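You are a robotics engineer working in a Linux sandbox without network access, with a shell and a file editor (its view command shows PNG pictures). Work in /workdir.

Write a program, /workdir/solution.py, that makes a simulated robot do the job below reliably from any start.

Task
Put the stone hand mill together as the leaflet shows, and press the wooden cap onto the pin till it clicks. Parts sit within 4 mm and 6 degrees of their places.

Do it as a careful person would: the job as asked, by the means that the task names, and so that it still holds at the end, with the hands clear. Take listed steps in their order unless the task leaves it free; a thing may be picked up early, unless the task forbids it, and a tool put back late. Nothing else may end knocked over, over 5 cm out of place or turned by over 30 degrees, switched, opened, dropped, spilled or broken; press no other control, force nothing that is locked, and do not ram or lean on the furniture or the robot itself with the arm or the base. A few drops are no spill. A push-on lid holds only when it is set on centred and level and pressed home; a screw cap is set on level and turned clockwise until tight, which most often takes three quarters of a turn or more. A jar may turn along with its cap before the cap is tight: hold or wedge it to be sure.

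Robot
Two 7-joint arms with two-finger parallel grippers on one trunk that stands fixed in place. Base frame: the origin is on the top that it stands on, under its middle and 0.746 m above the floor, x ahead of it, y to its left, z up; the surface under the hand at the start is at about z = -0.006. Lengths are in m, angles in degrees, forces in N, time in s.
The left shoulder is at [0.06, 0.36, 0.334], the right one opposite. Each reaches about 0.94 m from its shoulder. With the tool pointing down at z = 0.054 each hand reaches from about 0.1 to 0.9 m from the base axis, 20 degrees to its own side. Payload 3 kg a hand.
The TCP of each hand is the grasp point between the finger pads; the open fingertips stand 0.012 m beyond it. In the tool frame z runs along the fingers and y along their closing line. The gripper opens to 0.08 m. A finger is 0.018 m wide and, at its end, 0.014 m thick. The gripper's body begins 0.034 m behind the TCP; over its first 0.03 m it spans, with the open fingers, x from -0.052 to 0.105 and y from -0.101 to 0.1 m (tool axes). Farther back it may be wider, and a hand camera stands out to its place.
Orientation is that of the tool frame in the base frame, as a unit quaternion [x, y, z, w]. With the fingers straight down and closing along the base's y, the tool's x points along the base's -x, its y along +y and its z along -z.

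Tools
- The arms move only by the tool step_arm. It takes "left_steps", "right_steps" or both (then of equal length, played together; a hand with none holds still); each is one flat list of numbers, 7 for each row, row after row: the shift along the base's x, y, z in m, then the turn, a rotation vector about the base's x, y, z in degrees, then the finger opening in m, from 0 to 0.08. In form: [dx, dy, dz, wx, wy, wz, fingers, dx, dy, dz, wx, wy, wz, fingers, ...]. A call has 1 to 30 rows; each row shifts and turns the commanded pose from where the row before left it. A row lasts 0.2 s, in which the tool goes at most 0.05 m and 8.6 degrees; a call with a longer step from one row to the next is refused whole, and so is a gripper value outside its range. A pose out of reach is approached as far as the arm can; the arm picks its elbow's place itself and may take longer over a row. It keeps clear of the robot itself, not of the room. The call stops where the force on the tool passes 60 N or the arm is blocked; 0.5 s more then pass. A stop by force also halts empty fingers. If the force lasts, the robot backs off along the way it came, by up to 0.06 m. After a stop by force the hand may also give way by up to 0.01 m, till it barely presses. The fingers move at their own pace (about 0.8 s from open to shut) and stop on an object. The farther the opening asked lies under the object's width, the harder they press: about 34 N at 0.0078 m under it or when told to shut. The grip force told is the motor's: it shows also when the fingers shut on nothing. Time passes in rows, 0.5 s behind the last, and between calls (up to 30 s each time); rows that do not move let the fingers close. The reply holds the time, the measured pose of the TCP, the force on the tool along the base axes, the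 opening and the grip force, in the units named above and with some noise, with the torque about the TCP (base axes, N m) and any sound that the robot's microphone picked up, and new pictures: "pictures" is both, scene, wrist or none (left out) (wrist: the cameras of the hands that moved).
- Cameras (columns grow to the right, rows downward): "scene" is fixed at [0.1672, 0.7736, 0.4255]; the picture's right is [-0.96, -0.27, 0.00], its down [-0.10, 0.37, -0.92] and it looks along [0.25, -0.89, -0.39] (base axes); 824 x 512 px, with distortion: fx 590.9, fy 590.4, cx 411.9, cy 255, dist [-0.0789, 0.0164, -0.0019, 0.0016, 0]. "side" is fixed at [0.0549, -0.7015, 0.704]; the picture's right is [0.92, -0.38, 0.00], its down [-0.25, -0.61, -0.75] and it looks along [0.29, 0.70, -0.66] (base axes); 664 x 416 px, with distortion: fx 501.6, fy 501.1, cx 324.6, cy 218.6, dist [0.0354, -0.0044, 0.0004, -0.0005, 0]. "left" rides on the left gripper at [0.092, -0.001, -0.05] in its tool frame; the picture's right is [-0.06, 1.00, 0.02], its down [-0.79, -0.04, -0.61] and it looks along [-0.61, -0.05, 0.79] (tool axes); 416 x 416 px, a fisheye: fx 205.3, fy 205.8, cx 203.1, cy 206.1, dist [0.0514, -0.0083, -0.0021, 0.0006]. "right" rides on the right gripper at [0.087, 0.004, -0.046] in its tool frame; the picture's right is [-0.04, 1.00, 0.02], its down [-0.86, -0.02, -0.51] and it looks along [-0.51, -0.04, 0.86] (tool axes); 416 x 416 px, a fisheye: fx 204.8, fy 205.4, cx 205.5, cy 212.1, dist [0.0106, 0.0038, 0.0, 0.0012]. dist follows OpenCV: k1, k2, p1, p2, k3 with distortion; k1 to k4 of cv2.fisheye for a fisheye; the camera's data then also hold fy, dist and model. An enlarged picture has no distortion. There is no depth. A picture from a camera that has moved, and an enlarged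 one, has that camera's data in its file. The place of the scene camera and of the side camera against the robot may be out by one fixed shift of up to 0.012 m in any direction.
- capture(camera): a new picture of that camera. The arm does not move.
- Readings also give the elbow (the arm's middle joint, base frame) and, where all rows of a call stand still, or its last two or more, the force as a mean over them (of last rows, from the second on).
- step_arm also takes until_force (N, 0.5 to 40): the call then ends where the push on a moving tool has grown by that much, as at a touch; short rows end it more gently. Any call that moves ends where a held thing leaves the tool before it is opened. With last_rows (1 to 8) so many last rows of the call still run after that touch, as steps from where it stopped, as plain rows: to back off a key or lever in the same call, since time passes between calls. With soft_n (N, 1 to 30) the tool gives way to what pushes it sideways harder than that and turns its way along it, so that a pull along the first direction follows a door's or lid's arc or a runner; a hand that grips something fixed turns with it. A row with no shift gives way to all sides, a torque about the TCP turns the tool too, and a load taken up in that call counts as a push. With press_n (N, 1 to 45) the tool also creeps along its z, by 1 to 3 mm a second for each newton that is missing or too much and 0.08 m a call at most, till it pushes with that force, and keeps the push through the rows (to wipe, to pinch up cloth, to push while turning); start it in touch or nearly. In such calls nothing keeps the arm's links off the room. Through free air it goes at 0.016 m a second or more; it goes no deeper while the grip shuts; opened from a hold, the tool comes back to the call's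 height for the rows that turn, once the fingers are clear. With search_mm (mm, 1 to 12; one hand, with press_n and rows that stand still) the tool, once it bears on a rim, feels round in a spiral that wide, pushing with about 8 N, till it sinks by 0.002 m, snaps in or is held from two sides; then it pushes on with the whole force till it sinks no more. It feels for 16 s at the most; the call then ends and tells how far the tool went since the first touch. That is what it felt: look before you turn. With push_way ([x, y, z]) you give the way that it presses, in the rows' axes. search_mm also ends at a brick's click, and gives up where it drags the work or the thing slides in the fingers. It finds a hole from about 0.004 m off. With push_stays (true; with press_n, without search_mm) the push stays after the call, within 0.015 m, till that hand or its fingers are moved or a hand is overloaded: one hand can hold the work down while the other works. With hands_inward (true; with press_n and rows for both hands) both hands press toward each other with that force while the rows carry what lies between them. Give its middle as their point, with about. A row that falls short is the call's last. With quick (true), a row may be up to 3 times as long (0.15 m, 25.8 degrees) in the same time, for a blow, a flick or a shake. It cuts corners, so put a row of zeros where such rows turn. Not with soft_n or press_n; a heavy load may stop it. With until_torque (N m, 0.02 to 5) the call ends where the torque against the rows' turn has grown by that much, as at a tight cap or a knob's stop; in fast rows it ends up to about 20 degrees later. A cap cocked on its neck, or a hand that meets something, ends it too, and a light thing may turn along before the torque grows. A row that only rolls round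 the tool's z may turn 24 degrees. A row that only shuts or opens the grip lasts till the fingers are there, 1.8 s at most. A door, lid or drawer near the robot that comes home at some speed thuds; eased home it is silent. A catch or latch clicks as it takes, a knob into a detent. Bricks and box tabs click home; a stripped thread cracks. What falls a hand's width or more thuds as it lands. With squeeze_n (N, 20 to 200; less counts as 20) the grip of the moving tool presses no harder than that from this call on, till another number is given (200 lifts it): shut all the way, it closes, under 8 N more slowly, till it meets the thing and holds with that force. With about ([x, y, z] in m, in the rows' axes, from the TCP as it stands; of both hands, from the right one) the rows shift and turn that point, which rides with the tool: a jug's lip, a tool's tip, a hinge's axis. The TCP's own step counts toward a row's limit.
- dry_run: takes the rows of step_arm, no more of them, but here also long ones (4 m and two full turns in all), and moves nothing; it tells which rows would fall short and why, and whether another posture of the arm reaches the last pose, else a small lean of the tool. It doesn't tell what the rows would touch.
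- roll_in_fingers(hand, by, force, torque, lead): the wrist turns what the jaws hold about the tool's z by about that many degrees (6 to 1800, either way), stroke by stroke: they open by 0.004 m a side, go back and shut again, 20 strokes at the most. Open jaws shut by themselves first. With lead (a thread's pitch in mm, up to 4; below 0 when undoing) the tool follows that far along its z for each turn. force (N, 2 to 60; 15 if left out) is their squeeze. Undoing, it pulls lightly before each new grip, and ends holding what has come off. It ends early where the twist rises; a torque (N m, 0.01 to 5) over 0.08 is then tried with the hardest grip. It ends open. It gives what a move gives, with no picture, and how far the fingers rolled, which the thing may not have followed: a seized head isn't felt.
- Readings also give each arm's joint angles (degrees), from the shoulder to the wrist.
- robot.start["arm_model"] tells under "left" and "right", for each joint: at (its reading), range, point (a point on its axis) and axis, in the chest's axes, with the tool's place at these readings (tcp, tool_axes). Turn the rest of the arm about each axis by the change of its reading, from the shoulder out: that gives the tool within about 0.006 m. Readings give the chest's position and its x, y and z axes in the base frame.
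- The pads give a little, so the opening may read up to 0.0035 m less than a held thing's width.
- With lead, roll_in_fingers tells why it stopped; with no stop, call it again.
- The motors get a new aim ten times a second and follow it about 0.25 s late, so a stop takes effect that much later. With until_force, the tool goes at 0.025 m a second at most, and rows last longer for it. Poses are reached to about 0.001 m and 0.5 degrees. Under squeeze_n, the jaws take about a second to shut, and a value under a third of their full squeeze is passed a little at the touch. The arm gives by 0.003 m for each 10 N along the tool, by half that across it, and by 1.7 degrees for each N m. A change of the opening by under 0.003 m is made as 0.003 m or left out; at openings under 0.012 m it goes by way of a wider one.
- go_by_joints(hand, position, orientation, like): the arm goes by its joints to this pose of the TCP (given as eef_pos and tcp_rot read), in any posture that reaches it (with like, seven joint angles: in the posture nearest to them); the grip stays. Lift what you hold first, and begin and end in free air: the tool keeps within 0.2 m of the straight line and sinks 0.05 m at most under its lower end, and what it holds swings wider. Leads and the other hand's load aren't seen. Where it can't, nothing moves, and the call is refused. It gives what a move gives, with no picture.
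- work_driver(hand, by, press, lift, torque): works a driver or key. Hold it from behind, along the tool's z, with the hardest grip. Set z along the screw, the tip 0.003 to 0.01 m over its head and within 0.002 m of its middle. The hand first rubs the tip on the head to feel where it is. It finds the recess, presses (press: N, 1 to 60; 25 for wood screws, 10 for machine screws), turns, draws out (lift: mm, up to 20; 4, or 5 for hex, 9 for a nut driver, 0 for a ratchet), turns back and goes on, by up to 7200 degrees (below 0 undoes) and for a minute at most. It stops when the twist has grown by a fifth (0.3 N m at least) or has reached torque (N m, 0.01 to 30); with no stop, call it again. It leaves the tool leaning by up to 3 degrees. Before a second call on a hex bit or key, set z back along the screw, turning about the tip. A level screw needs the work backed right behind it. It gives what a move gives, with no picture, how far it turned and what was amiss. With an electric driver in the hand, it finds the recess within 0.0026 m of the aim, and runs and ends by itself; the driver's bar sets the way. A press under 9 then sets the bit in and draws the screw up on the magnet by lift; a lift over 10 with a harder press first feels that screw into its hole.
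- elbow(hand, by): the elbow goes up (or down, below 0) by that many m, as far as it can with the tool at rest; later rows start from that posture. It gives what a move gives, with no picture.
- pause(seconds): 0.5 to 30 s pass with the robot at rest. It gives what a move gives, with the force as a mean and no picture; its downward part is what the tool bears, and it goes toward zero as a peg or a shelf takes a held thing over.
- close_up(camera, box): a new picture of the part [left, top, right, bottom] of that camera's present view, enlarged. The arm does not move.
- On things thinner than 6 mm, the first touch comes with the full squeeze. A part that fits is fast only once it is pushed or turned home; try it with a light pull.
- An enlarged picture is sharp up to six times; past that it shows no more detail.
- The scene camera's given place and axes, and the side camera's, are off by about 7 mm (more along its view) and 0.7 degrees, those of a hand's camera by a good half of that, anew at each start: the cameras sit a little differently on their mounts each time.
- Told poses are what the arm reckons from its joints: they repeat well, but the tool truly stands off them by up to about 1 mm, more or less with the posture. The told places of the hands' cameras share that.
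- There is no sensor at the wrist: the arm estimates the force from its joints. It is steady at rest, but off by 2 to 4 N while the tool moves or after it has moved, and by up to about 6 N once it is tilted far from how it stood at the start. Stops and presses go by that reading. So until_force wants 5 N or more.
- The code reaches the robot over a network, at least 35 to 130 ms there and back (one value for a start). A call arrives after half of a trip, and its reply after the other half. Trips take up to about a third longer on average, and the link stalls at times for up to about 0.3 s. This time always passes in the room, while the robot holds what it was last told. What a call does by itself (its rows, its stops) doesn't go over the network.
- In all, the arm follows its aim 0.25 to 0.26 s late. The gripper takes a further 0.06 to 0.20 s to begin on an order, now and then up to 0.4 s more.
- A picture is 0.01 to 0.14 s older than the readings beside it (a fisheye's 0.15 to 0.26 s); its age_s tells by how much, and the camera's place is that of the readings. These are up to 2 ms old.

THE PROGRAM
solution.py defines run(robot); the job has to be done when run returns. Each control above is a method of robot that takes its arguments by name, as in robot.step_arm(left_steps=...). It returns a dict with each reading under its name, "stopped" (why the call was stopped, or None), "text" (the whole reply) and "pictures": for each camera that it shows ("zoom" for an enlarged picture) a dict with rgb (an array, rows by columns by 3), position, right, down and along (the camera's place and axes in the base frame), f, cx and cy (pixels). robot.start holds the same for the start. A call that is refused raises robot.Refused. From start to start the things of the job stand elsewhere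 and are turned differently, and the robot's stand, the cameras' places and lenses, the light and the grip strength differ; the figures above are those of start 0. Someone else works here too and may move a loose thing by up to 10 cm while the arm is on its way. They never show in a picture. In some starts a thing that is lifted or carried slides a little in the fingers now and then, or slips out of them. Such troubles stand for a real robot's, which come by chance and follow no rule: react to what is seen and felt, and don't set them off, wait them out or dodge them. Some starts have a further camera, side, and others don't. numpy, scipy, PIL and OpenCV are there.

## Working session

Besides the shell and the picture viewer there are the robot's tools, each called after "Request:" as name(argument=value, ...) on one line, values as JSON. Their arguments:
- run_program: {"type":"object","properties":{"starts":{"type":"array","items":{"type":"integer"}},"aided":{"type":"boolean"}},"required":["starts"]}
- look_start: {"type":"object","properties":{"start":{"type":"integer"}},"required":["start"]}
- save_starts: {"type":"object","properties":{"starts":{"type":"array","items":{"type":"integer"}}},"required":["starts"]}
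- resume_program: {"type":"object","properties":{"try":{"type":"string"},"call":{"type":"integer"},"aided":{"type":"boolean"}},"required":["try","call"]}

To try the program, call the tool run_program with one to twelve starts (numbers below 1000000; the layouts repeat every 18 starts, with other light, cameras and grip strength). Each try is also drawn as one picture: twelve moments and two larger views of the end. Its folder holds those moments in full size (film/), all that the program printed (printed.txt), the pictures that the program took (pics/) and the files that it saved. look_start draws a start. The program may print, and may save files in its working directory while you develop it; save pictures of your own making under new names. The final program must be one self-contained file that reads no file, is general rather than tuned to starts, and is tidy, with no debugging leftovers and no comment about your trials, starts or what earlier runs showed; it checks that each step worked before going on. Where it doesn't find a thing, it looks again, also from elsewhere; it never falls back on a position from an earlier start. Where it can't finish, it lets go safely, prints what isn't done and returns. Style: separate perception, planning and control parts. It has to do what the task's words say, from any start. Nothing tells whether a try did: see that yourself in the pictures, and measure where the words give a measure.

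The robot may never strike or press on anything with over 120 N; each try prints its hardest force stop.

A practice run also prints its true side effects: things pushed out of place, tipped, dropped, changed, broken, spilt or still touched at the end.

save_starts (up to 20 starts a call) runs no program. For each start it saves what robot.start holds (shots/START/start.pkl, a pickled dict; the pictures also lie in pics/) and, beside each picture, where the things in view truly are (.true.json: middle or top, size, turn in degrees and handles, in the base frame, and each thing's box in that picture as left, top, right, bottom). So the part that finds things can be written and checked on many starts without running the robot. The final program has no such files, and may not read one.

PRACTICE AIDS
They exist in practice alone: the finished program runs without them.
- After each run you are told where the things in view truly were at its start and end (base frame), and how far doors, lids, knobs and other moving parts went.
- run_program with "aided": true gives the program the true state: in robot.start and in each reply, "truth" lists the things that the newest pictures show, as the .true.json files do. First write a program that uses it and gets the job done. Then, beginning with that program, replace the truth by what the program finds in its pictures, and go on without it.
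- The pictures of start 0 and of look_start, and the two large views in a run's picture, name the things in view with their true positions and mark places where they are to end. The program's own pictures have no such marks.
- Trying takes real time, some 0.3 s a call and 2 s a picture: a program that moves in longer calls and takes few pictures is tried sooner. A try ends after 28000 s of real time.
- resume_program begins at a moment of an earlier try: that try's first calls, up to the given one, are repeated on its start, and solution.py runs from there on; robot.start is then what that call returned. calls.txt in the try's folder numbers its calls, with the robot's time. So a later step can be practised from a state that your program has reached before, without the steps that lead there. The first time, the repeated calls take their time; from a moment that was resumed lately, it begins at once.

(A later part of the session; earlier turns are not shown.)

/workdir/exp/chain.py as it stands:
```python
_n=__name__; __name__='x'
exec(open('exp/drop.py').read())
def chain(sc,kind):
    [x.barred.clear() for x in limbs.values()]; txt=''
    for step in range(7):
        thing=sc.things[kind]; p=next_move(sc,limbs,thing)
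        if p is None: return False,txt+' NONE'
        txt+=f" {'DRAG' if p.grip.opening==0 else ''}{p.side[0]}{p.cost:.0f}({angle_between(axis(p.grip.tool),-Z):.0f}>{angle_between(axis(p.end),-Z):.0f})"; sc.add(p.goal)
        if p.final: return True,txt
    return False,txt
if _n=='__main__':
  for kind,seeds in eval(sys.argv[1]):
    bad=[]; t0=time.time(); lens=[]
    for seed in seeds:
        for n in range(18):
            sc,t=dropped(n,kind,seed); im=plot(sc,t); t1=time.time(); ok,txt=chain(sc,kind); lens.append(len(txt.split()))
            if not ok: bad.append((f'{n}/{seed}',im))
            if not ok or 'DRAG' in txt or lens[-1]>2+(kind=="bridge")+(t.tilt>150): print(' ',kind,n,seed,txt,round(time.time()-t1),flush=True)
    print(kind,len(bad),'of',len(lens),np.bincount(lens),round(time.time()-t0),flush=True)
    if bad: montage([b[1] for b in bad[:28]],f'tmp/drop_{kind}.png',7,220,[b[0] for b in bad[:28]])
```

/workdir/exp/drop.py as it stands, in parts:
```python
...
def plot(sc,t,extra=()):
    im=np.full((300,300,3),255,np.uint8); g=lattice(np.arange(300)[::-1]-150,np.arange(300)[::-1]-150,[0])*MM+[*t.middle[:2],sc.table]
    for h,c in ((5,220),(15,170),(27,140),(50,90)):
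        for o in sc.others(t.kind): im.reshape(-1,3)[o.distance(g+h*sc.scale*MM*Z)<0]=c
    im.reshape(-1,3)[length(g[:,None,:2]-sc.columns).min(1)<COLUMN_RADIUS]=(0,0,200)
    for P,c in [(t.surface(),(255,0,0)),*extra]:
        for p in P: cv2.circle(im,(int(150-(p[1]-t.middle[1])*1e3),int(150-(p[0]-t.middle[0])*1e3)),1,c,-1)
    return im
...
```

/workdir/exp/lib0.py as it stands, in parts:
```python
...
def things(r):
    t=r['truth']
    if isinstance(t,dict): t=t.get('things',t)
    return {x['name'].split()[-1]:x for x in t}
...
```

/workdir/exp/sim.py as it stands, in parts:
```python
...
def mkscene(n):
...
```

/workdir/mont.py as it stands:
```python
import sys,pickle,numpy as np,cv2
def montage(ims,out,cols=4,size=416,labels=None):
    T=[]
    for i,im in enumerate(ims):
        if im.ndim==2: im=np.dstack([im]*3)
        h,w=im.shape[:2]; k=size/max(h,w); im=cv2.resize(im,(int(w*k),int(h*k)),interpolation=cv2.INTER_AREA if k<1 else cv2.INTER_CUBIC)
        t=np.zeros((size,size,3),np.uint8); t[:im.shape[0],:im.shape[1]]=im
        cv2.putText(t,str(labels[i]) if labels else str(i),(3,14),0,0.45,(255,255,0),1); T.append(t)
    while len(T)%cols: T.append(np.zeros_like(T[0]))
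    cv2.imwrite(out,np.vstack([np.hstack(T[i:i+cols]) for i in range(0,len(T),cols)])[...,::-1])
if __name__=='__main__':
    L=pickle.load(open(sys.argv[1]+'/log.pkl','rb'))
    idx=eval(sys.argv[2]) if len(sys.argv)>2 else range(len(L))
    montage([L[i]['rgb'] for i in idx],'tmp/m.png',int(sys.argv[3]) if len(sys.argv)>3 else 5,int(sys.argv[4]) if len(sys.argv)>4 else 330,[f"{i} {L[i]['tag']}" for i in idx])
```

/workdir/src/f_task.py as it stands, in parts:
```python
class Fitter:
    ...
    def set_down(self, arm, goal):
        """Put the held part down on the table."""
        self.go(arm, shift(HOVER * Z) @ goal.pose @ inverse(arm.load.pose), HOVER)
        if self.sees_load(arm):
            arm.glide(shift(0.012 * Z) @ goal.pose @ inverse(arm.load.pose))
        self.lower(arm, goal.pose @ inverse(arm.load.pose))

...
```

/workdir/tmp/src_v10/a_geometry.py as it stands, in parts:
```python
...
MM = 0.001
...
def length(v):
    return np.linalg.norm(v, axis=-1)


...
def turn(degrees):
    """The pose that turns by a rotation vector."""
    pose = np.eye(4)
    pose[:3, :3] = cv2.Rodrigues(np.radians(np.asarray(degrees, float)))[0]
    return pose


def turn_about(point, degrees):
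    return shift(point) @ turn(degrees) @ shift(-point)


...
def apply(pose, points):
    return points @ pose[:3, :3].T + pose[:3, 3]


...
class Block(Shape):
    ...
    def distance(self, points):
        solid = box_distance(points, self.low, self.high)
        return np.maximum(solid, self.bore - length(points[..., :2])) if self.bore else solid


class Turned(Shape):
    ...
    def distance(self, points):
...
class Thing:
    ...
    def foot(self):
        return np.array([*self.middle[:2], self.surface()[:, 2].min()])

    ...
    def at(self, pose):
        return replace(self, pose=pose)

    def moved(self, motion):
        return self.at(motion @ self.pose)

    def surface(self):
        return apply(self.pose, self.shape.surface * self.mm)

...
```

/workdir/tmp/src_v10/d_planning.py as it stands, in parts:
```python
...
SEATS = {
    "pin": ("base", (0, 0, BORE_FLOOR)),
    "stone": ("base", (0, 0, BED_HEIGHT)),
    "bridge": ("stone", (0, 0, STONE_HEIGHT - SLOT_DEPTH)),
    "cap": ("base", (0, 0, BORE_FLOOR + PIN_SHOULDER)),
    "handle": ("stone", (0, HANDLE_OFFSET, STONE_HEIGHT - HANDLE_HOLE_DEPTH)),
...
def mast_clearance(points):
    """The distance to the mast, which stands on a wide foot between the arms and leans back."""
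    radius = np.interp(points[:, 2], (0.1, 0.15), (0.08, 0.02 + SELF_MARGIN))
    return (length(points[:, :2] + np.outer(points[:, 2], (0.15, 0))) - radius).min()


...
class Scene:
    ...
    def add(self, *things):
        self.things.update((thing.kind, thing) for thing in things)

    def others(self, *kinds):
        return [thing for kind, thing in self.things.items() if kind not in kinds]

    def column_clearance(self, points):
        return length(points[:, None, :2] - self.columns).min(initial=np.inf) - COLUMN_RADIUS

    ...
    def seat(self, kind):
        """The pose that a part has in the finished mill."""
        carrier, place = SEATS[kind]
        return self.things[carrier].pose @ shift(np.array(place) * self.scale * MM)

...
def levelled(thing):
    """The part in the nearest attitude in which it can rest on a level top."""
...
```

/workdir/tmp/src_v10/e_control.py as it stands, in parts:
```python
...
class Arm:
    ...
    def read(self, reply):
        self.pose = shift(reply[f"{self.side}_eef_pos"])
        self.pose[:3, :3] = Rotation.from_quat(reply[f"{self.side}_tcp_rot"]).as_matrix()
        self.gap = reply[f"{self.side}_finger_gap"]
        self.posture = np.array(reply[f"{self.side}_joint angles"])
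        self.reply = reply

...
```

```bash
cd /workdir && cat src/e_*.py
```

```text
# ======================================================================================
# Control
# ======================================================================================

ROW_TIME = 0.2
MOST_ROWS = 30
HOVER = 0.035
FREE_SPEED, CARRY_SPEED, NEAR_SPEED, TOUCH_SPEED = 0.2, 0.12, 0.04, 0.008

# What each arm looks for at first on its half of the table; what is missed is sought on both halves.
FIRST_SOUGHT = {"left": ["stone"], "right": ["handle", "bridge", "pin", "cap"]}


class Trouble(Exception):
    """Something did not go as planned."""


def paced(path, speed):
    """Poses along the path, one for each row, that start and end gently."""
    turn_speed = min(38, 320 * speed)
    legs = [max(length(origin(b) - origin(a)) / speed, length(turn_between(a, b)) / turn_speed, 1e-6)
            for a, b in zip(path, path[1:])]
    times = np.cumsum([0, *legs])
    ramp = int(np.ceil(speed / NEAR_SPEED))
    count = int(np.ceil(times[-1] / ROW_TIME)) + ramp - 1
    steps = np.minimum(np.minimum(np.arange(count), np.arange(count)[::-1]) + 1, ramp)
    poses = []
    for place in np.interp(np.cumsum(steps) / steps.sum() * times[-1], times, np.arange(len(path))):
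        i = min(int(place), len(path) - 2)
        poses.append(blend(path[i], path[i + 1], place - i))
    return poses


class Arm:
    """One arm with its gripper and camera.

    pose is measured, command is the pose that it hunts round; load is the held part, in the tool frame."""

    def __init__(self, robot, side):
        self.robot, self.side = robot, side
        self.heard_click = False
        self.read(robot.start)
        self.command, self.opening = self.pose, WIDE_OPEN
        self.load, self.load_gap = None, 0.0
        self.camera = HandCamera(robot.capture(camera=side)["pictures"][side], self.pose)
        model = robot.start["arm_model"][side]
        self.limb = Limb(np.add(robot.start["chest position"], model["point"][0]), model, self.camera)

    def read(self, reply):
        self.pose = shift(reply[f"{self.side}_eef_pos"])
        self.pose[:3, :3] = Rotation.from_quat(reply[f"{self.side}_tcp_rot"]).as_matrix()
        self.gap = reply[f"{self.side}_finger_gap"]
        self.posture = np.array(reply[f"{self.side}_joint angles"])
        self.reply = reply

    def give_up(self, pose, why):
        """Note that the pose is not to be tried again, and raise the trouble."""
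        self.limb.barred.append(pose)
        raise Trouble(why)

    def steps(self, poses):
        return {f"{self.side}_steps": [float(value) for a, b in zip([self.command, *poses], poses)
                                       for value in (*(origin(b) - origin(a)), *turn_between(a, b), self.opening)]}

    def order(self, control, goal, **arguments):
        """Give the robot an order that is to bring the hand to the goal, and take in its reply."""
        self.read(control(**arguments))
        self.heard_click |= bool(re.search(r"heard:.*(snap|click)", self.reply["text"]))
        on_course = goal is not None and not self.reply["stopped"] and self.is_at(goal, 2 * MM)
        self.command = blend(goal, self.pose, 0.35) if on_course else self.pose
        if self.load and self.gap < self.load_gap / 2:
            kind, self.load = self.load.kind, None
            raise Trouble(f"the {kind} slipped out of the fingers")

    def play(self, poses, **options):
        self.order(self.robot.step_arm, None if "press_n" in options else poses[-1], **self.steps(poses), **options)

    def swing(self, postures):
        """Go through the postures by the joints, or by rows where that is refused. Tells whether the way was free."""
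        for posture in joint_line(postures, 45):
            pose = self.limb.tool(posture)
            try:
                self.order(self.robot.go_by_joints, pose, hand=self.side, position=origin(pose).tolist(),
                           orientation=Rotation.from_matrix(pose[:3, :3]).as_quat().tolist(), like=posture.tolist())
            except self.robot.Refused:
                self.follow([self.limb.tool(step) for step in joint_line([self.posture, posture], 5)], CARRY_SPEED)
            if self.reply["stopped"] or not self.is_at(pose, 0.01):
                return False
        return True

    def follow(self, path, speed, **options):
        """Go along the path. Tells whether the arm came to its end without being stopped."""
        poses = paced([self.command, *path], speed)
        for first in range(0, len(poses), MOST_ROWS):
            self.play(poses[first:first + MOST_ROWS], **options)
            if self.reply["stopped"]:
                return False
        return True

    def is_at(self, pose, tolerance):
        return (length(origin(pose) - origin(self.pose)) < tolerance
                and length(turn_between(self.pose, pose)) < tolerance / MM)

    def approach(self, pose, speed):
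        return self.is_at(pose, 2 * MM) or self.follow([pose], speed)

    def glide(self, pose):
        """Make a short move through free air."""
        if not self.follow([pose], NEAR_SPEED):
            raise Trouble(f"the {self.side} arm was stopped")

    def creep(self, path, force=8):
        """Go slowly along the path, till something is touched. Tells whether the way was free."""
        return self.follow(path, TOUCH_SPEED, until_force=force)

    def rise(self, height, speed=NEAR_SPEED):
        """Go straight up. After a push the arm first has to unbend, and so it may take two goes."""
        goal = shift(height * Z) @ self.command
        if self.follow([goal], speed) and not self.is_at(goal, 2 * MM):
            self.follow([goal], speed)

    def stay(self, rows, **options):
        self.play([self.command] * rows, **options)

    def set_fingers(self, opening):
        if opening != self.opening:
            self.opening = min(opening, WIDE_OPEN)
            self.stay(2)

    def carried(self):
        """Points on the fingers and their load, in the tool frame."""
        fingers = finger_points(round(max(self.gap, self.opening), 3))
        return np.concatenate([fingers, self.load.surface()]) if self.load else fingers

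    def come_to_rest(self):
        """Wait till the hand stands still: a picture is older than the pose that is told with it."""
        for _ in range(5):
            before = self.pose
            self.read(self.robot.pause(seconds=0.5))
            if self.is_at(before, 0.25 * MM):
                return

    def look(self, points=None, margin=0.01):
        """The camera's whole picture, or an enlarged one of the points."""
        self.come_to_rest()
        if points is None:
            picture = self.robot.capture(camera=self.side)["pictures"][self.side]
        else:
            box = self.camera.frame(self.pose, points, margin)
            picture = self.robot.close_up(camera=self.side, box=box)["pictures"]["zoom"]
        return View(picture, self.camera, self.gap)


class Crew:
    """The two arms: one works while the other waits high above the table."""

    def __init__(self, robot):
        self.arms = {side: Arm(robot, side) for side in ("right", "left")}
        self.limbs = {side: arm.limb for side, arm in self.arms.items()}
        self.scene = Scene([limb.shoulder for limb in self.limbs.values()],
                           np.mean([arm.pose[1, 3] for arm in self.arms.values()]))
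        self.working = None

    def heard_click(self):
        return any(arm.heard_click for arm in self.arms.values())

    def raise_hands(self):
        for arm in self.arms.values():
            points = apply(arm.pose, np.concatenate([arm.limb.body(arm.posture), arm.carried()]))
            arm.approach(shift(max(self.scene.free_height - points[:, 2].min(), 0) * Z) @ arm.pose, CARRY_SPEED)

    def move(self, arm, goal, sink=0.0):
        """Take the arm to a pose in free air, from which it is to sink further. Tells whether there was a way."""
        speed, points = CARRY_SPEED if arm.load else FREE_SPEED, np.concatenate([arm.limb.hand, arm.carried()])
        sideways = length((apply(goal, points) - apply(arm.pose, points))[:, :2]).max()
        if sideways < 0.045 and goal[2, 3] > arm.pose[2, 3] - 0.01:
            free = arm.follow([goal], speed)
        else:
            low = arm.load is not None and length(origin(goal) - origin(arm.pose)) < 1.3 * SHORT_HOP
            postures = crossing(self.scene, arm.limb, arm.posture, goal, arm.carried(), sink, low)
            if postures is None:
                return False
            arm.limb.barred.append(goal)
            free = (arm.approach(arm.limb.tool(postures[0]), speed) and arm.swing([arm.posture, *postures[1:]])
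                    and arm.approach(goal, speed))
            arm.limb.barred.pop()
        if not free or not arm.is_at(goal, 5 * MM):
            arm.give_up(goal, f"the {arm.side} arm was stopped on its way")
        return True

    def park(self, arm):
        """Take the arm up and out of the other's way."""
        spot = arm.limb.shoulder + 0.25 * Z
        spot[1] = np.clip(spot[1], self.scene.midline - 0.39, self.scene.midline + 0.39)
        for ahead in (0.38, 0.34, 0.42):
            pose = shift(spot + ahead * X) @ FINGERS_DOWN
            if arm.is_at(pose, 5 * MM) or self.move(arm, pose):
                return

    def call(self, arm):
        if self.working is not arm:
            self.park(next(other for other in self.arms.values() if other is not arm))
            self.working = arm

    def travel(self, arm, goal, sink=0.0):
        self.call(arm)
        return self.move(arm, goal, sink)

    def nearest_first(self, point):
        """The arms in the order in which they suit a place, with a liking for the one at work."""
        return sorted(self.arms.values(),
                      key=lambda arm: max(length((point - arm.limb.shoulder)[:2]), 0.58) - 0.02 * (arm is self.working))


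class Scout:
    """Carries the cameras about and keeps the scene up to date."""

    def __init__(self, crew):
        self.crew, self.scene = crew, crew.scene
        self.surveys = itertools.count()

    def aim(self, arm, target, distance, twist, pitch, rise=0.25):
        arm.set_fingers(WIDE_OPEN)
        poses = viewpoints(self.scene, arm.limb, target, distance, twist, pitch, rise)
        return any(self.crew.travel(arm, pose) for pose in itertools.islice(poses, 4))

    def calibrate(self, arm, height_known):
        """Calibrate the arm's camera on the base. Returns the views and the height of the base's face."""
        face, mirror = self.scene.things["base"].on_axis(BED_HEIGHT), np.sign(arm.limb.shoulder[1])
        wishes = [(0.25, 0, 0), (0.16, 70, 0), (0.17, 0, 28), (0.19, 0, -20), (0.16, -60, 0), (0.17, -120, 10)]
        views = [arm.look(face[None], 0.085) for distance, twist, pitch in wishes
                 if self.aim(arm, face, distance, mirror * twist, pitch)]
        height = calibrate(arm.camera, views, face, 0.047, height_known) if len(views) >= 4 else None
        if height is None:
            raise Trouble(f"the {arm.side} camera's views of the base do not agree")
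        return views, height

    def find_base(self, arm):
        """Find the base and the leaflet from above, and take the mill's size and the table's height."""
        scene, views = self.scene, []
        for offsets in ((0.12, -0.12), (-0.3, 0, 0.3)):
            views += [arm.look() for offset in offsets
                      if self.aim(arm, np.array([0.3, scene.midline + offset, scene.table]), 0.42, 0, 15)]
            found = overview(views, scene.spots())
            if found:
                break
        else:
            raise Trouble("the base and the leaflet are not to be seen")
        scene.add(*found)
        scene.midline = scene.things["base"].middle[1]
        close, height = self.calibrate(arm, False)
        scene.table = height - BED_HEIGHT * MM
        scene.add(*overview(views, scene.spots()))
        base = measure_base(np.array([*scene.things["base"].middle[:2], height]), close)
        if base.score < RECOGNISED:
            raise Trouble("the base could not be measured")
        scene.add(base)
        scene.table, scene.scale = base.pose[2, 3], base.scale

    def survey(self, arm):
        """Pictures of the arm's half of the table. Later surveys are taken from other places and range more widely."""
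        base, mirror = origin(self.scene.things["base"].pose), np.sign(arm.limb.shoulder[1])
        repeats = next(self.surveys) // 2
        nudge = 0.025 * np.sin(repeats * np.array([2.1, 4.2, 0]))
        offsets = [(-0.05, 0.05), (0.06, 0.05), (0.06, 0.2), (-0.05, 0.2), (-0.05, 0.35), (0.06, 0.35)]
        if repeats:
            offsets = [(-0.15, 0.15), *offsets, (0.15, 0.45), (0, 0.52), (-0.12, 0.5)]
        return [arm.look() for x, y in offsets
                if self.aim(arm, np.array([base[0] + x, self.scene.midline + mirror * y, base[2]]) + nudge,
                            0.28, 0, 20)]

    def close_views(self, subjects, margin):
        """For each subject, given as points: its enlarged pictures from two sides or more."""
        target, sides = (subjects[0].min(0) + subjects[0].max(0)) / 2, []
        for arm, twists in itertools.product(self.crew.nearest_first(target), [(75, 0, -75), (125, 38, -38, -125)]):
            way = -1 if (arm.posture * arm.limb.signs)[6] > 0 else 1
            sides += [[arm.look(points, margin) for points in subjects] for twist in twists
                      if self.aim(arm, target, 0.17, way * twist, 0, 0.08)]
            if len(sides) >= 2:
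                return list(zip(*sides))
        return [() for _ in subjects]

    def inspect(self, guess):
        """What a close look shows where a thing is thought to be."""
        return identify(guess, self.close_views([guess.surface()], 0.014)[0], self.scene.others(guess.kind))

    def search(self, kind, views):
        """Look closely at the likeliest places that a survey shows. Tells whether the thing was found."""
        scene, found = self.scene, []
        spots = scene.spots() if kind == "base" else scene.resting_spots()
        for guess in candidates(kind, [scene.scale], spots, views, scene.others(kind), 4):
            found = best_first([*found, self.inspect(guess)])
            if found[0].score > CERTAIN:
                break
        if not found or found[0].score < RECOGNISED:
            return False
        scene.add(found[0])
        return True

    def look_over(self, arm, kinds):
        """Survey the arm's half of the table for its board and these things. Tells whether all were found."""
        scene, views = self.scene, self.survey(arm)
        outward = (scene.spots()[:, 1] - scene.midline) * np.sign(arm.limb.shoulder[1])
        half = scene.spots()[(0 < outward) & (outward < WORK_HALF_WIDTH - BOARD_SIZE[1] / 2 * MM)]
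        scene.add(*find_board(views, half, scene.scale, scene.others("board", "rack")))
        return all([self.search(kind, views) for kind in kinds])

    def take_stock(self):
        """Calibrate both cameras and find the things on the table."""
        first, second = sorted(self.crew.arms.values(), key=lambda arm: abs(arm.limb.shoulder[1] - self.scene.midline))
        self.find_base(first)
        self.look_over(first, FIRST_SOUGHT[first.side])
        self.calibrate(second, True)
        self.look_over(second, FIRST_SOUGHT[second.side])
        for arm in (second, first):
            missing = [kind for kind in SEATS if kind not in self.scene.things]
            if missing:
                self.look_over(arm, missing)

    def locate(self, kind):
        """Find a thing afresh: where it was last seen, or else anywhere on the table."""
        scene = self.scene
        last = scene.things.get(kind)
        if last:
            seen = self.inspect(last)
            if seen.score > (RECOGNISED if length(seen.middle - last.middle) < 8 * MM else CERTAIN):
                scene.add(seen)
                return
        if kind != "base":
            scene.things.pop(kind, None)
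        near = last.middle if last else origin(self.crew.working.pose)
        for arm in sorted(self.crew.arms.values(), key=lambda arm: (scene.midline - near[1]) * arm.limb.shoulder[1]):
            if self.look_over(arm, [kind]):
                return
        raise Trouble(f"the {kind} is not to be found")

    def review(self):
        """Measure the base and the parts on it afresh; a part that is no longer there is sought."""
        def stayed(thing, seen, least):
            return seen.score > (least if length(seen.middle - thing.middle) < 2 * MM else RECOGNISED)

        scene = self.scene
        base, bed = scene.things["base"], Thing("stone", scene.seat("stone"), scene.scale)
        hidden = ["pin"] if scene.is_seated("pin") and scene.is_seated("stone") else []
        mounted = [thing for thing in scene.others(*hidden) if thing.kind in SEATS and scene.is_over_bed(thing)]
        small = [thing for thing in mounted if thing.kind in ("pin", "cap")]
        mill = np.concatenate([thing.surface() for thing in [bed, *mounted]])
        views, *details = self.close_views([mill, *(thing.surface() for thing in small)], 0.025)
        seen = refine(base, views, scene.others("base"))
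        if not stayed(base, seen, FAINT):
            self.locate("base")
            moved = shift(scene.things["base"].middle - base.middle)
            scene.add(*(scene.things[kind].moved(moved) for kind in hidden), *(thing.moved(moved) for thing in mounted))
            raise Trouble("the base has moved")
        scene.add(seen)
        scene.add(*(scene.things[kind].at(scene.seat(kind)) for kind in hidden))
        for thing in sorted(mounted, key=lambda thing: -thing.middle[2]):
            seen = refine(thing, dict(zip(small, details)).get(thing, views), scene.others(thing.kind))
            if stayed(thing, seen, STILL_THERE):
                scene.add(seen)
            else:
                self.locate(thing.kind)
```

```bash
cd /workdir && ls runs | tail -14; ls runs/050_start134; cat runs/050_start134/printed.txt | tail -20; cat exp/off.py; cat exp/stuck.py; cat exp/par.sh; cat ed.py
```

```text
049_start131
049_start5
050_start132
050_start133
050_start134
050_start135
050_start136
050_start137
050_start138
050_start139
050_start140
050_start141
050_start142
050_start143
calls.txt
film
film.png
pics
printed.txt
solution.py
Trouble: the stone is no longer where it was.
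Trouble: the stone is no longer where it was.
Trouble: the stone is no longer where it was.
Trouble: the stone is no longer where it was.
Trouble: the stone is no longer where it was.
Trouble: the stone is no longer where it was.
Trouble: the stone is no longer where it was.
Trouble: the stone is no longer where it was.
Trouble: the stone is no longer where it was.
Trouble: the stone is no longer where it was.
Trouble: the stone is no longer where it was.
Trouble: the stone is no longer where it was.
Trouble: the stone is no longer where it was.
Trouble: the cap is no longer where it was.
Trouble: there is no way to take hold of the cap.
Trouble: there is no way to take hold of the cap.
Not done: the cap is not home.
Not done: the handle is not home.
import sys,pickle,time,glob; sys.path.insert(0,'/workdir')
exec('\n'.join(open(f).read() for f in sorted(glob.glob('/workdir/src/*.py'))))
from mont import montage
from tools_truth import truth
np.set_printoptions(suppress=True,linewidth=200,precision=4)
def draw(view,things,obs=(),k=2):
    im=view.picture['rgb'].astype(np.float32); im=np.clip(im*(120/np.median(im.mean(2)+1))**0.7,0,255).astype(np.uint8)
    im=cv2.resize(im,None,fx=k,fy=k,interpolation=cv2.INTER_CUBIC)
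    for t in things:
        p,_=visible_outline(t,view,[o for o in obs if o is not t])
        for u in view.project(p): cv2.circle(im,tuple(np.round(((u+.5)*k-.5)*8).astype(int)),8,(0,255,0),-1,cv2.LINE_AA,3)
    return im
def desc(t): return 'None' if t is None else f"{t.kind} o={np.round(origin(t.pose)*1e3,1)} mid={np.round(t.middle*1e3,1)} yaw={heading(t.pose[:3,0]):.1f} tilt={t.tilt:.1f} s={t.scale:.4f} score={t.score:.2f}"
def load(run):
    L=pickle.load(open(f'/workdir/runs/{run}/log.pkl','rb')); cams={}; V=[]
    for z in L:
        key=z['told_mount'].tobytes()
        if key not in cams:
            c=HandCamera.__new__(HandCamera); c.lens=dict(z['lens'],rgb=np.zeros((416,416,3))); c.told_mount=z['told_mount']; c.correction=z['correction']; cams[key]=c
        v=View(z,cams[key],z['gap']); v.tag=z['tag']; V.append(v)
    return V
def tr(i): return {k.split()[-1] if 'board' not in k else k.split()[0]:v for k,v in truth(i%18).items()}
exec(open('exp/drop.py').read().split("if __name__=='__main__':\n    kind")[0])
def load(run):
    T,table,s,mid=pickle.load(open(f'runs/{run}/scene.pkl','rb')); sc=Scene([l.shoulder for l in limbs.values()],mid); sc.table=table; sc.scale=s
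    sc.add(*(Thing(k,p,q) for k,(p,q) in T.items())); return sc
def margins(sc,t,n=6):
    out=[]
    for g in grips(sc,t):
        if lean_cost(g.tool)==np.inf: continue
        f=min(sc.clearance(apply(shift(h*Z)@g.tool,finger_points(round(g.opening,3))),t.kind,enough=6*MM) for h in (0,0.015,0.04))
        if f<-3*MM: continue
        for sd,l in limbs.items():
            q,s=l.stance(g.tool,WAY_DOWN)
            if s==np.inf: continue
            a=arm_clearance(sc,l,g.tool,q,t.kind)
            out.append((min(f-MM,a-5*MM)*1e3,f*1e3,a*1e3,g.cost,angle_between(axis(g.tool),-Z),s,sd,g.opening*1e3))
    out.sort(reverse=True); print(len(out),sum(o[0]>0 for o in out))
    for o in out[:n]: print('   ',[round(float(x),1) if not isinstance(x,str) else x for x in o])
    for o in sorted([o for o in out if o[0]>0],key=lambda o:o[3]+(o[4]/22)**2+o[5])[:3]: print('  cheap',[round(float(x),1) if not isinstance(x,str) else x for x in o])
if __name__=='__main__':
    ims=[]
    for run,k in eval(sys.argv[1]):
        sc=load(run); t=sc.things[k]; print(run,t.middle,t.tilt,sc.scale); margins(sc,t,3); ims.append(plot(sc,t))
    montage(ims,f'tmp/stuck{len(sys.argv[1])%2}.png',4,300)
    for run,k in eval(sys.argv[1]):
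        sc=load(run); t0=time.time(); p=next_move(sc,limbs,sc.things[k]); print(run,p and (p.side,round(p.cost,1),round(p.grip.cost,1),round(p.grip.opening*1e3),round(angle_between(axis(p.grip.tool),-Z))),round(time.time()-t0))
#!/bin/bash
# par.sh script listA listB
export OMP_NUM_THREADS=1 OPENBLAS_NUM_THREADS=1; cd /workdir
(timeout ${T:-570} python3 $1 "$2" > tmp/o1.txt 2>&1 &  timeout ${T:-570} python3 $1 "$3" > tmp/o2.txt 2>&1; wait); cat tmp/o1.txt tmp/o2.txt
"""tiny edit helpers for dev"""
import re,glob
def _f(k): return glob.glob(f'/workdir/src/{k}_*.py')[0] if len(k)==1 else k
def sub(k,a,b,n=1):
    f=_f(k); s=open(f).read(); assert s.count(a)>=1 and (n==0 or s.count(a)==n),(s.count(a),a); open(f,'w').write(s.replace(a,b))
def redef(k,name,new):
    """replace a def/class (with its decorators) by new text; '' deletes"""
    f=_f(k); L=open(f).read().split('\n')
    hits=[i for i,l in enumerate(L) if re.match(rf'\s*(def|class) {name}\b',l)]; assert len(hits)==1,(name,hits)
    i=hits[0]; ind=len(L[i])-len(L[i].lstrip()); j=i+1
    while j<len(L) and (not L[j].strip() or len(L[j])-len(L[j].lstrip())>ind): j+=1
    if new:
        while not L[j-1].strip(): j-=1
    while L[i-1].strip().startswith('@'): i-=1
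    L[i:j]=new.strip('\n').split('\n') if new else []
    open(f,'w').write('\n'.join(L))
```

```bash
cd /workdir && cat src/a_*.py
```

```text
"""Assemble the stone hand mill: pin, upper stone, bridge, cap (pressed till it clicks), handle.

Geometry:   poses, and the shapes of the parts and of the hand.
Perception: finds those shapes in the hand cameras' pictures and calibrates the cameras.
Planning:   chooses viewpoints, grips and routes that keep clear of everything.
Control:    drives the arms and carries out the steps, checking each one.

Poses are 4 x 4 matrices in the base frame, in metres. Shapes are written in millimetres
for a mill of nominal size; the size of the mill at hand is measured on its base.
"""
import heapq
import itertools
import re
from dataclasses import dataclass, replace
from functools import cached_property, lru_cache

import cv2
import numpy as np
from scipy.optimize import least_squares
from scipy.spatial.transform import Rotation

# ======================================================================================
# Geometry
# ======================================================================================

MM = 0.001
X, Y, Z = np.eye(3)


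def unit(v):
    return v / np.maximum(np.linalg.norm(v, axis=-1, keepdims=True), 1e-12)


def length(v):
    return np.linalg.norm(v, axis=-1)


def dot(a, b):
    return (a * b).sum(-1, keepdims=True)


def shift(v):
    pose = np.eye(4)
    pose[:3, 3] = v
    return pose


def turn(degrees):
    """The pose that turns by a rotation vector."""
    pose = np.eye(4)
    pose[:3, :3] = cv2.Rodrigues(np.radians(np.asarray(degrees, float)))[0]
    return pose


def turn_about(point, degrees):
    return shift(point) @ turn(degrees) @ shift(-point)


def inverse(pose):
    return np.linalg.inv(pose)


def origin(pose):
    return pose[:3, 3]


def axis(pose):
    return pose[:3, 2]


def apply(pose, points):
    return points @ pose[:3, :3].T + pose[:3, 3]


def to_local(pose, points):
    return (points - pose[:3, 3]) @ pose[:3, :3]


def turn_between(start, end):
    return Rotation.from_matrix(end[:3, :3] @ start[:3, :3].T).as_rotvec(degrees=True)


def blend(start, end, part):
    """The pose that lies this part of the way from start to end."""
    turned = turn_about(origin(start), part * turn_between(start, end)) @ start
    return shift(part * (origin(end) - origin(start))) @ turned


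def angle_between(a, b):
    return np.degrees(np.arccos(np.clip(unit(a) @ unit(b), -1, 1)))


def swing(a, b):
    """The shortest rotation vector that takes direction a to direction b."""
    normal = np.cross(a, b)
    if length(normal) < 1e-9:
        normal = np.cross(a, Y if abs(a[1]) < 0.9 else X)
    return unit(normal) * angle_between(a, b)


def heading(v):
    return np.degrees(np.arctan2(v[1], v[0]))


FINGERS_DOWN = turn(180 * Y)


def lattice(xs, ys, zs):
    return np.array(list(itertools.product(xs, ys, zs)), float)


def span_of(half, step):
    return np.linspace(-half, half, 2 * round(half / step) + 1)


def box_distance(points, low, high):
    outside = np.maximum(low - points, points - high)
    return length(np.maximum(outside, 0)) + np.minimum(outside.max(-1), 0)


def box_surface(low, high, spacing):
    points = lattice(*(np.linspace(a, b, int(np.ceil((b - a) / spacing)) + 1) for a, b in zip(low, high)))
    return points[box_distance(points, low, high) > -1e-9]


def straight_edge(start, end, normal_a, normal_b, spacing):
    """Edge samples: each is a point, a tangent and the normals of the two faces."""
    start, end = np.array(start, float), np.array(end, float)
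    count = max(2, round(length(end - start) / spacing))
    return np.array([[start + (end - start) * (i + 0.5) / count, unit(end - start), normal_a, normal_b]
                     for i in range(count)])


def round_edge(centre, radius, normal_a, normal_b, spacing):
    """Edge samples on a level circle; the normals are given as (outward, upward)."""
    count = max(16, round(2 * np.pi * radius / spacing))
    angles = np.arange(count) * 2 * np.pi / count
    out = np.outer(np.cos(angles), X) + np.outer(np.sin(angles), Y)
    return np.stack([centre + radius * out, np.cross(Z, out),
                     normal_a[0] * out + normal_a[1] * Z, normal_b[0] * out + normal_b[1] * Z], 1)


def ring(centre, radius):
    return round_edge(centre, radius, (0, 1), (0, 1), radius / 4)[:, 0]


class Shape:
    """A solid that stands on its origin, with z up. Sharp edges show even inside its outline."""

    def __init__(self, radius, height):
        self.radius, self.height = radius, height
        self.edges, self.sharp = np.zeros((0, 4, 3)), np.zeros(0, bool)

    def add_edge(self, samples, sharp=True):
        self.edges = np.concatenate([self.edges, samples])
        self.sharp = np.concatenate([self.sharp, np.full(len(samples), sharp)])

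    def outline(self, eye):
        """Points and tangents of the lines that face the eye."""
        facing = np.einsum("nij,nj->ni", self.edges[:, 2:], eye - self.edges[:, 0]) > 0
        shown = (facing[:, 0] != facing[:, 1]) | (self.sharp & facing[:, 0])
        return self.edges[shown, 0], self.edges[shown, 1]

    @cached_property
    def core(self):
        """Points spread through the solid."""
        across = np.linspace(-self.radius, self.radius, 17)
        points = lattice(across, across, np.linspace(0.05, 0.95, 8) * self.height)
        return points[self.distance(points) < 0]


class Block(Shape):
    def __init__(self, size, spacing, bore=0.0):
        super().__init__(np.hypot(size[0], size[1]) / 2, size[2])
        self.low = np.array([-size[0] / 2, -size[1] / 2, 0])
        self.high, self.bore = self.low + size, bore
        self.surface = box_surface(self.low, self.high, 2 * spacing)
        for i, a, b in itertools.product(range(3), (-1, 1), (-1, 1)):
            along, first, second = np.roll(np.eye(3), -i, 0)
            middle = (self.low + self.high + (a * first + b * second) * size) / 2
            half = along * size / 2
            self.add_edge(straight_edge(middle - half, middle + half, a * first, b * second, spacing), False)
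        if bore:
            self.add_edge(round_edge(0 * Z, bore, (0, -1), (0, -1), spacing / 2))
            self.add_edge(round_edge(size[2] * Z, bore, (0, 1), (0, 1), spacing / 2))

    def distance(self, points):
        solid = box_distance(points, self.low, self.high)
        return np.maximum(solid, self.bore - length(points[..., :2])) if self.bore else solid


class Turned(Shape):
    """A solid of revolution. Its profile of (radius, height) corners runs up the outer side."""

    def __init__(self, profile, spacing, sharp=()):
        self.corners = np.array(profile, float)
        super().__init__(*self.corners.max(0))
        self.sides = np.roll(self.corners, -1, 0) - self.corners
        normals = unit(self.sides)[:, ::-1] * [1, -1]
        flanks = []
        for i, (corner, side) in enumerate(zip(self.corners, self.sides)):
            if corner[0] > 0:
                ring_spacing = min(spacing, max(corner[0] / 8, 1.0))
                self.add_edge(round_edge(corner[1] * Z, corner[0], normals[i - 1], normals[i], ring_spacing),
                              i in sharp)
            if side[1] > 0:
                count = max(1, round(length(side) / spacing))
                flanks += [[*(corner + side * (k + 0.5) / count), *normals[i]] for k in range(count)]
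        self.flanks = np.array(flanks)
        rings = [*self.corners[self.corners[:, 0] > 0], *self.flanks[::3, :2]]
        self.surface = np.concatenate([round_edge(z * Z, r, (0, 1), (0, 1), 5.0)[:, 0] for r, z in rings])

    def outline(self, eye):
        points, tangents = ([part] for part in super().outline(eye))
        r, z, outward, upward = self.flanks.T
        cosine = (r * outward - upward * (eye[2] - z)) / (outward * max(np.hypot(*eye[:2]), 1e-6))
        grazed = np.abs(cosine) < 1
        r, z, outward, upward = self.flanks[grazed].T
        for sign in (-1, 1):
            angle = np.arctan2(eye[1], eye[0]) + sign * np.arccos(cosine[grazed])
            c, s = np.cos(angle), np.sin(angle)
            points.append(np.array([r * c, r * s, z]).T)
            tangents.append(np.array([-upward * c, -upward * s, outward]).T)
        return np.concatenate(points), np.concatenate(tangents)

    def distance(self, points):
        r = np.hypot(points[..., 0], points[..., 1])[..., None] - self.corners[:, 0]
        z = points[..., 2:] - self.corners[:, 1]
        dr, dz = self.sides.T
        along = np.clip((r * dr + z * dz) / (dr * dr + dz * dz), 0, 1)
        on_axis = (self.corners[:, 0] == 0) & (dr == 0)
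        gap = np.hypot(r - along * dr, z - along * dz)[..., ~on_axis].min(-1)
        crossed = ((z < 0) != (z < dz)) & ((r * dz < z * dr) == (dz > 0)) & ~on_axis
        return np.where(crossed.sum(-1) % 2, -gap, gap)


STONE_RADIUS, STONE_HEIGHT, EYE_RADIUS = 69.9, 30.0, 22.8
SLOT_HALF_LENGTH, SLOT_HALF_WIDTH, SLOT_DEPTH = 42.9, 10.9, 10.0
HANDLE_OFFSET, HANDLE_HOLE_RADIUS, HANDLE_HOLE_DEPTH = 50.0, 8.5, 22.0
TRAY_FLOOR, BORE_FLOOR, BED_HEIGHT, BOSS_HEIGHT = 12.0, 34.0, 52.0, 58.0
PIN_SHOULDER, PIN_LENGTH = 56.6, 65.6
BRIDGE_SIZE = (82.3, 19.7, 17.7)
BOARD_SIZE = (180.0, 180.0, 10.0)


class Runner(Turned):
    """The upper stone: its slot runs along x and its handle hole lies on +y."""

    def __init__(self):
        r, h, eye = STONE_RADIUS, STONE_HEIGHT, EYE_RADIUS
        super().__init__([(eye, 0), (r - 0.8, 0), (r, 2), (r, h - 4.4), (r - 4.4, h), (eye + 2, h), (eye, h - 2.4)],
                         4.0, sharp=(3, 4, 6))
        self.slot_low = np.array([-SLOT_HALF_LENGTH, -SLOT_HALF_WIDTH, h - SLOT_DEPTH])
        self.slot_high = np.array([SLOT_HALF_LENGTH, SLOT_HALF_WIDTH, 2 * h])
        kept = box_distance(self.edges[:, 0], self.slot_low, self.slot_high) > 0
        self.edges, self.sharp = self.edges[kept], self.sharp[kept]
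        for a, b in itertools.product((-1, 1), repeat=2):
            corner = (a * SLOT_HALF_LENGTH, b * SLOT_HALF_WIDTH, h)
            self.add_edge(straight_edge((a * eye, corner[1], h), corner, Z, Z, 1.2))
            self.add_edge(straight_edge((corner[0], 0, h), corner, Z, Z, 1.2))
        self.add_edge(round_edge(HANDLE_OFFSET * Y + h * Z, HANDLE_HOLE_RADIUS, (0, 1), (0, 1), 0.9))

    def distance(self, points):
        slot = box_distance(points, self.slot_low, self.slot_high)
        hole = np.hypot(points[..., 0], points[..., 1] - HANDLE_OFFSET) - HANDLE_HOLE_RADIUS
        return np.maximum(super().distance(points), -np.minimum(slot, hole))


class Rack(Block):
    """The board that carries two sockets."""

    def __init__(self):
        super().__init__(BOARD_SIZE, 6.0)
        self.socket = Turned([(8.4, 0), (15, 0), (15, 14), (8.4, 14)], 3.0)
        self.places = np.array([[-45, 45, BOARD_SIZE[2]], [45, 45, BOARD_SIZE[2]]])
        for place, (radius, height) in itertools.product(self.places, self.socket.corners[2:]):
            self.add_edge(round_edge(place + height * Z, radius, (0, 1), (0, 1), 3.0))

    def distance(self, points):
        sockets = [self.socket.distance(points - place) for place in self.places]
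        return np.min([super().distance(points), *sockets], 0)


class Easel(Shape):
    """The leaflet on its stand: its foot runs along y and it leans back toward +x."""

    def __init__(self, width=420.0, slope=300.0, lean=np.radians(30), depth=193.0):
        super().__init__(np.hypot(width / 2, depth), slope * np.cos(lean) + 5)
        top, half = slope * np.array([np.sin(lean), 0, np.cos(lean)]), width / 2 * Y
        self.normal = np.array([-np.cos(lean), 0, np.sin(lean)])
        self.low, self.high = -half, half + depth * X + self.height * Z
        self.surface = np.array([-half, half, top - half, top + half])
        for start, end in ((-half, half), (top - half, top + half), (-half, top - half), (half, top + half)):
            self.add_edge(straight_edge(start + 3 * Z, end + 3 * Z, self.normal, -self.normal, 8.0))

    def distance(self, points):
        return np.maximum(box_distance(points, self.low, self.high), points @ self.normal)


SHAPES = {
    "base": Turned([(0, 0), (94.4, 0), (105, 28), (99, 28), (94, TRAY_FLOOR), (STONE_RADIUS, TRAY_FLOOR),
                    (STONE_RADIUS, BED_HEIGHT - 2), (STONE_RADIUS - 2, BED_HEIGHT), (22.2, BED_HEIGHT),
                    (18, BOSS_HEIGHT), (8.4, BOSS_HEIGHT), (7.5, BOSS_HEIGHT - 1), (7.5, BORE_FLOOR),
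                    (0, BORE_FLOOR)], 5.0, sharp=(2, 3, 5, 7, 9, 10, 11)),
    "stone": Runner(),
    "pin": Turned([(0, 0), (6, 0), (7, 1), (7, 28), (5, 30), (5, PIN_SHOULDER - 0.5), (4, PIN_SHOULDER),
                   (4, PIN_LENGTH - 1.3), (2.8, PIN_LENGTH), (0, PIN_LENGTH)], 1.2, sharp=(3, 4, 5, 7)),
    "bridge": Block(BRIDGE_SIZE, 2.0, bore=5.9),
    "cap": Turned([(0, 0), (12.5, 0), (13, 2), (13, 14), (11, 19), (6.2, 22), (0, 22)], 1.0),
    "handle": Turned([(0, 0), (6.8, 0), (8, 1.5), (8, 24), (10.5, 24), (11.5, 30), (13.5, 70),
                      (12, 86), (9.4, 89.3), (4.7, 92), (0, 92)], 1.5),
    "board": Block(BOARD_SIZE, 6.0),
    "rack": Rack(),
    "leaflet": Easel(),
}


@dataclass(frozen=True, eq=False)
class Thing:
    """A shape at a pose; score tells how well the pictures bear it out, from 0 to 1."""
    kind: str
    pose: np.ndarray
    scale: float = 1.0
    score: float = 0.0

    @property
    def shape(self):
        return SHAPES[self.kind]

    @property
    def mm(self):
        return self.scale * MM

    @property
    def middle(self):
        return self.on_axis(self.shape.height / 2)

    @property
    def foot(self):
        return np.array([*self.middle[:2], self.surface()[:, 2].min()])

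    @property
    def extent(self):
        return np.hypot(self.shape.radius, self.shape.height / 2) * self.mm

    @property
    def tilt(self):
        return angle_between(axis(self.pose), Z)

    @property
    def is_tall(self):
        return np.ptp(self.surface()[:, 2]) > 0.055

    @property
    def can_roll(self):
        return isinstance(self.shape, Turned) and 45 < self.tilt < 135

    def on_axis(self, height):
        return apply(self.pose, height * self.mm * Z)

    def at(self, pose):
        return replace(self, pose=pose)

    def moved(self, motion):
        return self.at(motion @ self.pose)

    def surface(self):
        return apply(self.pose, self.shape.surface * self.mm)

    def distance(self, points):
        return self.shape.distance(to_local(self.pose, points) / self.mm) * self.mm

    def outline(self, eye):
        points, tangents = self.shape.outline(to_local(self.pose, eye) / self.mm)
        return apply(self.pose, points * self.mm), tangents @ self.pose[:3, :3].T

    def overlap(self, others):
        """The share of the thing that lies inside the others."""
        core = apply(self.pose, self.shape.core * self.mm)
        return sum(np.mean(other.distance(core) < -MM) for other in others)

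    def set_down(self, spot):
        """The thing in the same attitude, resting with its middle over spot."""
        return self.moved(shift(spot - self.foot))


FINGERTIP, PAD_WIDTH, WIDE_OPEN = 12 * MM, 18 * MM, 80 * MM


def finger_boxes(gap):
    """The fingers in the tool frame, as boxes (frame, low corner, high corner)."""
    boxes = []
    for side in (0, 180):
        pad = turn(side * Z) @ shift(gap / 2 * Y)
        shank = pad @ shift(np.array([0, 12, -5]) * MM) @ turn(30 * X)
        boxes += [(pad, (-9, 0, -5.5), (9, 15, 12)), (shank, (-10, -4, -22), (10, 4, 0)),
                  (pad, (-10.5, 12, -36), (10.5, 27, -23))]
    return [(frame, np.array(low) * MM, np.array(high) * MM) for frame, low, high in boxes]


PALM_BOX = (np.eye(4), np.array([-23, -103, -112]) * MM, np.array([23, 103, -34]) * MM)


@lru_cache(maxsize=None)
def finger_points(gap):
    return np.concatenate([apply(frame, box_surface(low, high, 4.5 * MM))
                           for frame, low, high in finger_boxes(gap)])


def points_on(*boxes):
    """Points on boxes that are given as (low corner, high corner, spacing), in millimetres."""
    return np.concatenate([box_surface(np.array(low), np.array(high), step) for low, high, step in boxes]) * MM


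def hand_points():
    """Points on the palm, its plug and the flange, in the tool frame."""
    return points_on((PALM_BOX[1] / MM, PALM_BOX[2] / MM, 11), ((-53, -19, -88), (-28, 19, -48), 11),
                     ((-48, -85, -165), (48, 85, -112), 25), ((-50, -50, -290), (50, 50, -165), 25))


def wrist_points():
    """Points on the wrist and the forearm; the wrist's hinge runs along y and the forearm comes from -z."""
    drum = [ring(y * Z, radius) for y, radius in ((-60, 20), (-35, 48), (20, 52), (75, 52), (105, 40), (125, 15))]
    strut = [ring(80 * Y - z * Z, 35) for z in (60, 120)]
    return np.concatenate([apply(turn(-90 * X), np.concatenate(drum)), *strut])[::2] * MM


def camera_points(camera):
    return points_on((camera / MM - (14, 16, 30), camera / MM + (24, 16, 6), 10), ((23, -7, -100), (85, 7, -68), 14))
```

```bash
cd /workdir && cat > exp/worker.py <<'EOF'
_m=__name__; __name__='x'
exec(open('exp/chain.py').read())
def support(sc,p):
    on=[b for b in sc.others() if b.kind in('rack','board') and b.distance(np.array([p[0],p[1],sc.table+5*MM]))<0]
    return sc.table+(10*on[0].mm if on else 0)
def worked(n,kind,seed):
    rng=np.random.default_rng([n,seed,7]); sc=mkscene(n)
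    for k in SEATS:
        if k==kind: break
        sc.add(sc.things[k].at(sc.seat(k)))
    t=sc.things[kind]
    if kind in('pin','handle') and t.tilt<20 and 'rack' in sc.things and sc.things['rack'].distance(t.surface()).min()<2*MM and t.foot[2]>sc.table+5*MM: return None,None
    t=levelled(t)
    for _ in range(200):
        d=apply(turn(rng.uniform(0,360)*Z),X)*rng.uniform(0.04,0.10)
        c=t.moved(turn_about(t.middle,rng.uniform(-30,30)*Z)); p=t.middle+d
        p[2]=support(sc,p); c=c.set_down(p); S=c.surface()
        if len({round(support(sc,q),4) for q in S[::max(1,len(S)//40)]})>1: continue
        if all(o.distance(S+(3*MM*Z if o.kind in('rack','board') else 0)).min()>(2*MM if o.kind in('rack','board') else 8*MM) for o in sc.others(kind)) and length((S-sc.things['base'].middle)[:,:2]).min()>110*c.mm and sc.column_clearance(S)>0.01 and mast_clearance(S)>0.01 and np.abs(S[:,1]-sc.midline).max()<0.57:
            sc.add(c); return sc,c
    return None,None
if _m=='__main__':
  for kind,seeds in eval(sys.argv[1]):
    bad=[]; t0=time.time(); lens=[]
    for seed in seeds:
        for n in range(18):
            sc,t=worked(n,kind,seed)
            if sc is None: continue
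            im=plot(sc,t); t1=time.time(); ok,txt=chain(sc,kind); lens.append(len(txt.split()))
            if not ok: bad.append((f'{n}/{seed}',im))
            if not ok or 'DRAG' in txt or lens[-1]>2: print(' ',kind,n,seed,np.round(t.middle,3),txt,round(time.time()-t1),flush=True)
    print(kind,len(bad),'of',len(lens),np.bincount(lens),round(time.time()-t0),flush=True)
    if bad: montage([b[1] for b in bad[:28]],f'tmp/work_{kind}.png',7,220,[b[0] for b in bad[:28]])
EOF
exp/par.sh exp/worker.py "[('cap',range(8))]" "[('bridge',range(6))]"
```

```text
  cap 8 0 [ 0.16  -0.414  0.004]  NONE 27
  cap 11 0 [ 0.107 -0.254  0.005]  NONE 37
  cap 1 1 [ 0.168 -0.342  0.01 ]  NONE 33
  cap 1 2 [ 0.208 -0.292  0.01 ]  NONE 41
  cap 1 3 [ 0.17  -0.317  0.01 ]  NONE 35
  cap 6 3 [ 0.176 -0.32   0.003]  NONE 33
  cap 8 3 [ 0.163 -0.34   0.004]  NONE 31
  cap 8 4 [ 0.208 -0.292  0.004]  NONE 48
  cap 11 4 [ 0.203 -0.363  0.005]  NONE 36
  cap 8 5 [ 0.179 -0.348  0.004]  NONE 33
  bridge 5 0 [ 0.368 -0.441  0.008]  l22(44>46) r12(44>46) r7(0>0) 23
  bridge 7 0 [ 0.385 -0.041  0.001]  r2(11>11) r18(33>57) l15(44>46) l2(0>0) 48
  bridge 5 1 [ 0.419 -0.415  0.008]  r23(44>46) l13(44>46) r3(0>0) 23
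  bridge 7 1 [ 0.409 -0.048  0.001]  DRAGl7(0>0) l16(33>57) l13(44>46) r4(0>0) 46
  bridge 5 2 [ 0.442 -0.4    0.008]  l19(44>46) l13(44>46) r3(0>0) 15
  bridge 7 2 [ 0.323 -0.159  0.001]  r14(44>46) l15(44>46) r3(0>0) 18
  bridge 8 2 [ 0.388 -0.395  0.001]  DRAGr0(0>0) r4(0>0) 25
  bridge 5 3 [ 0.487 -0.304  0.008]  r22(44>46) l15(44>46) r3(0>0) 20
  bridge 7 3 [ 0.389 -0.025  0.001]  l22(33>57) l13(44>46) r6(0>0) 20
```

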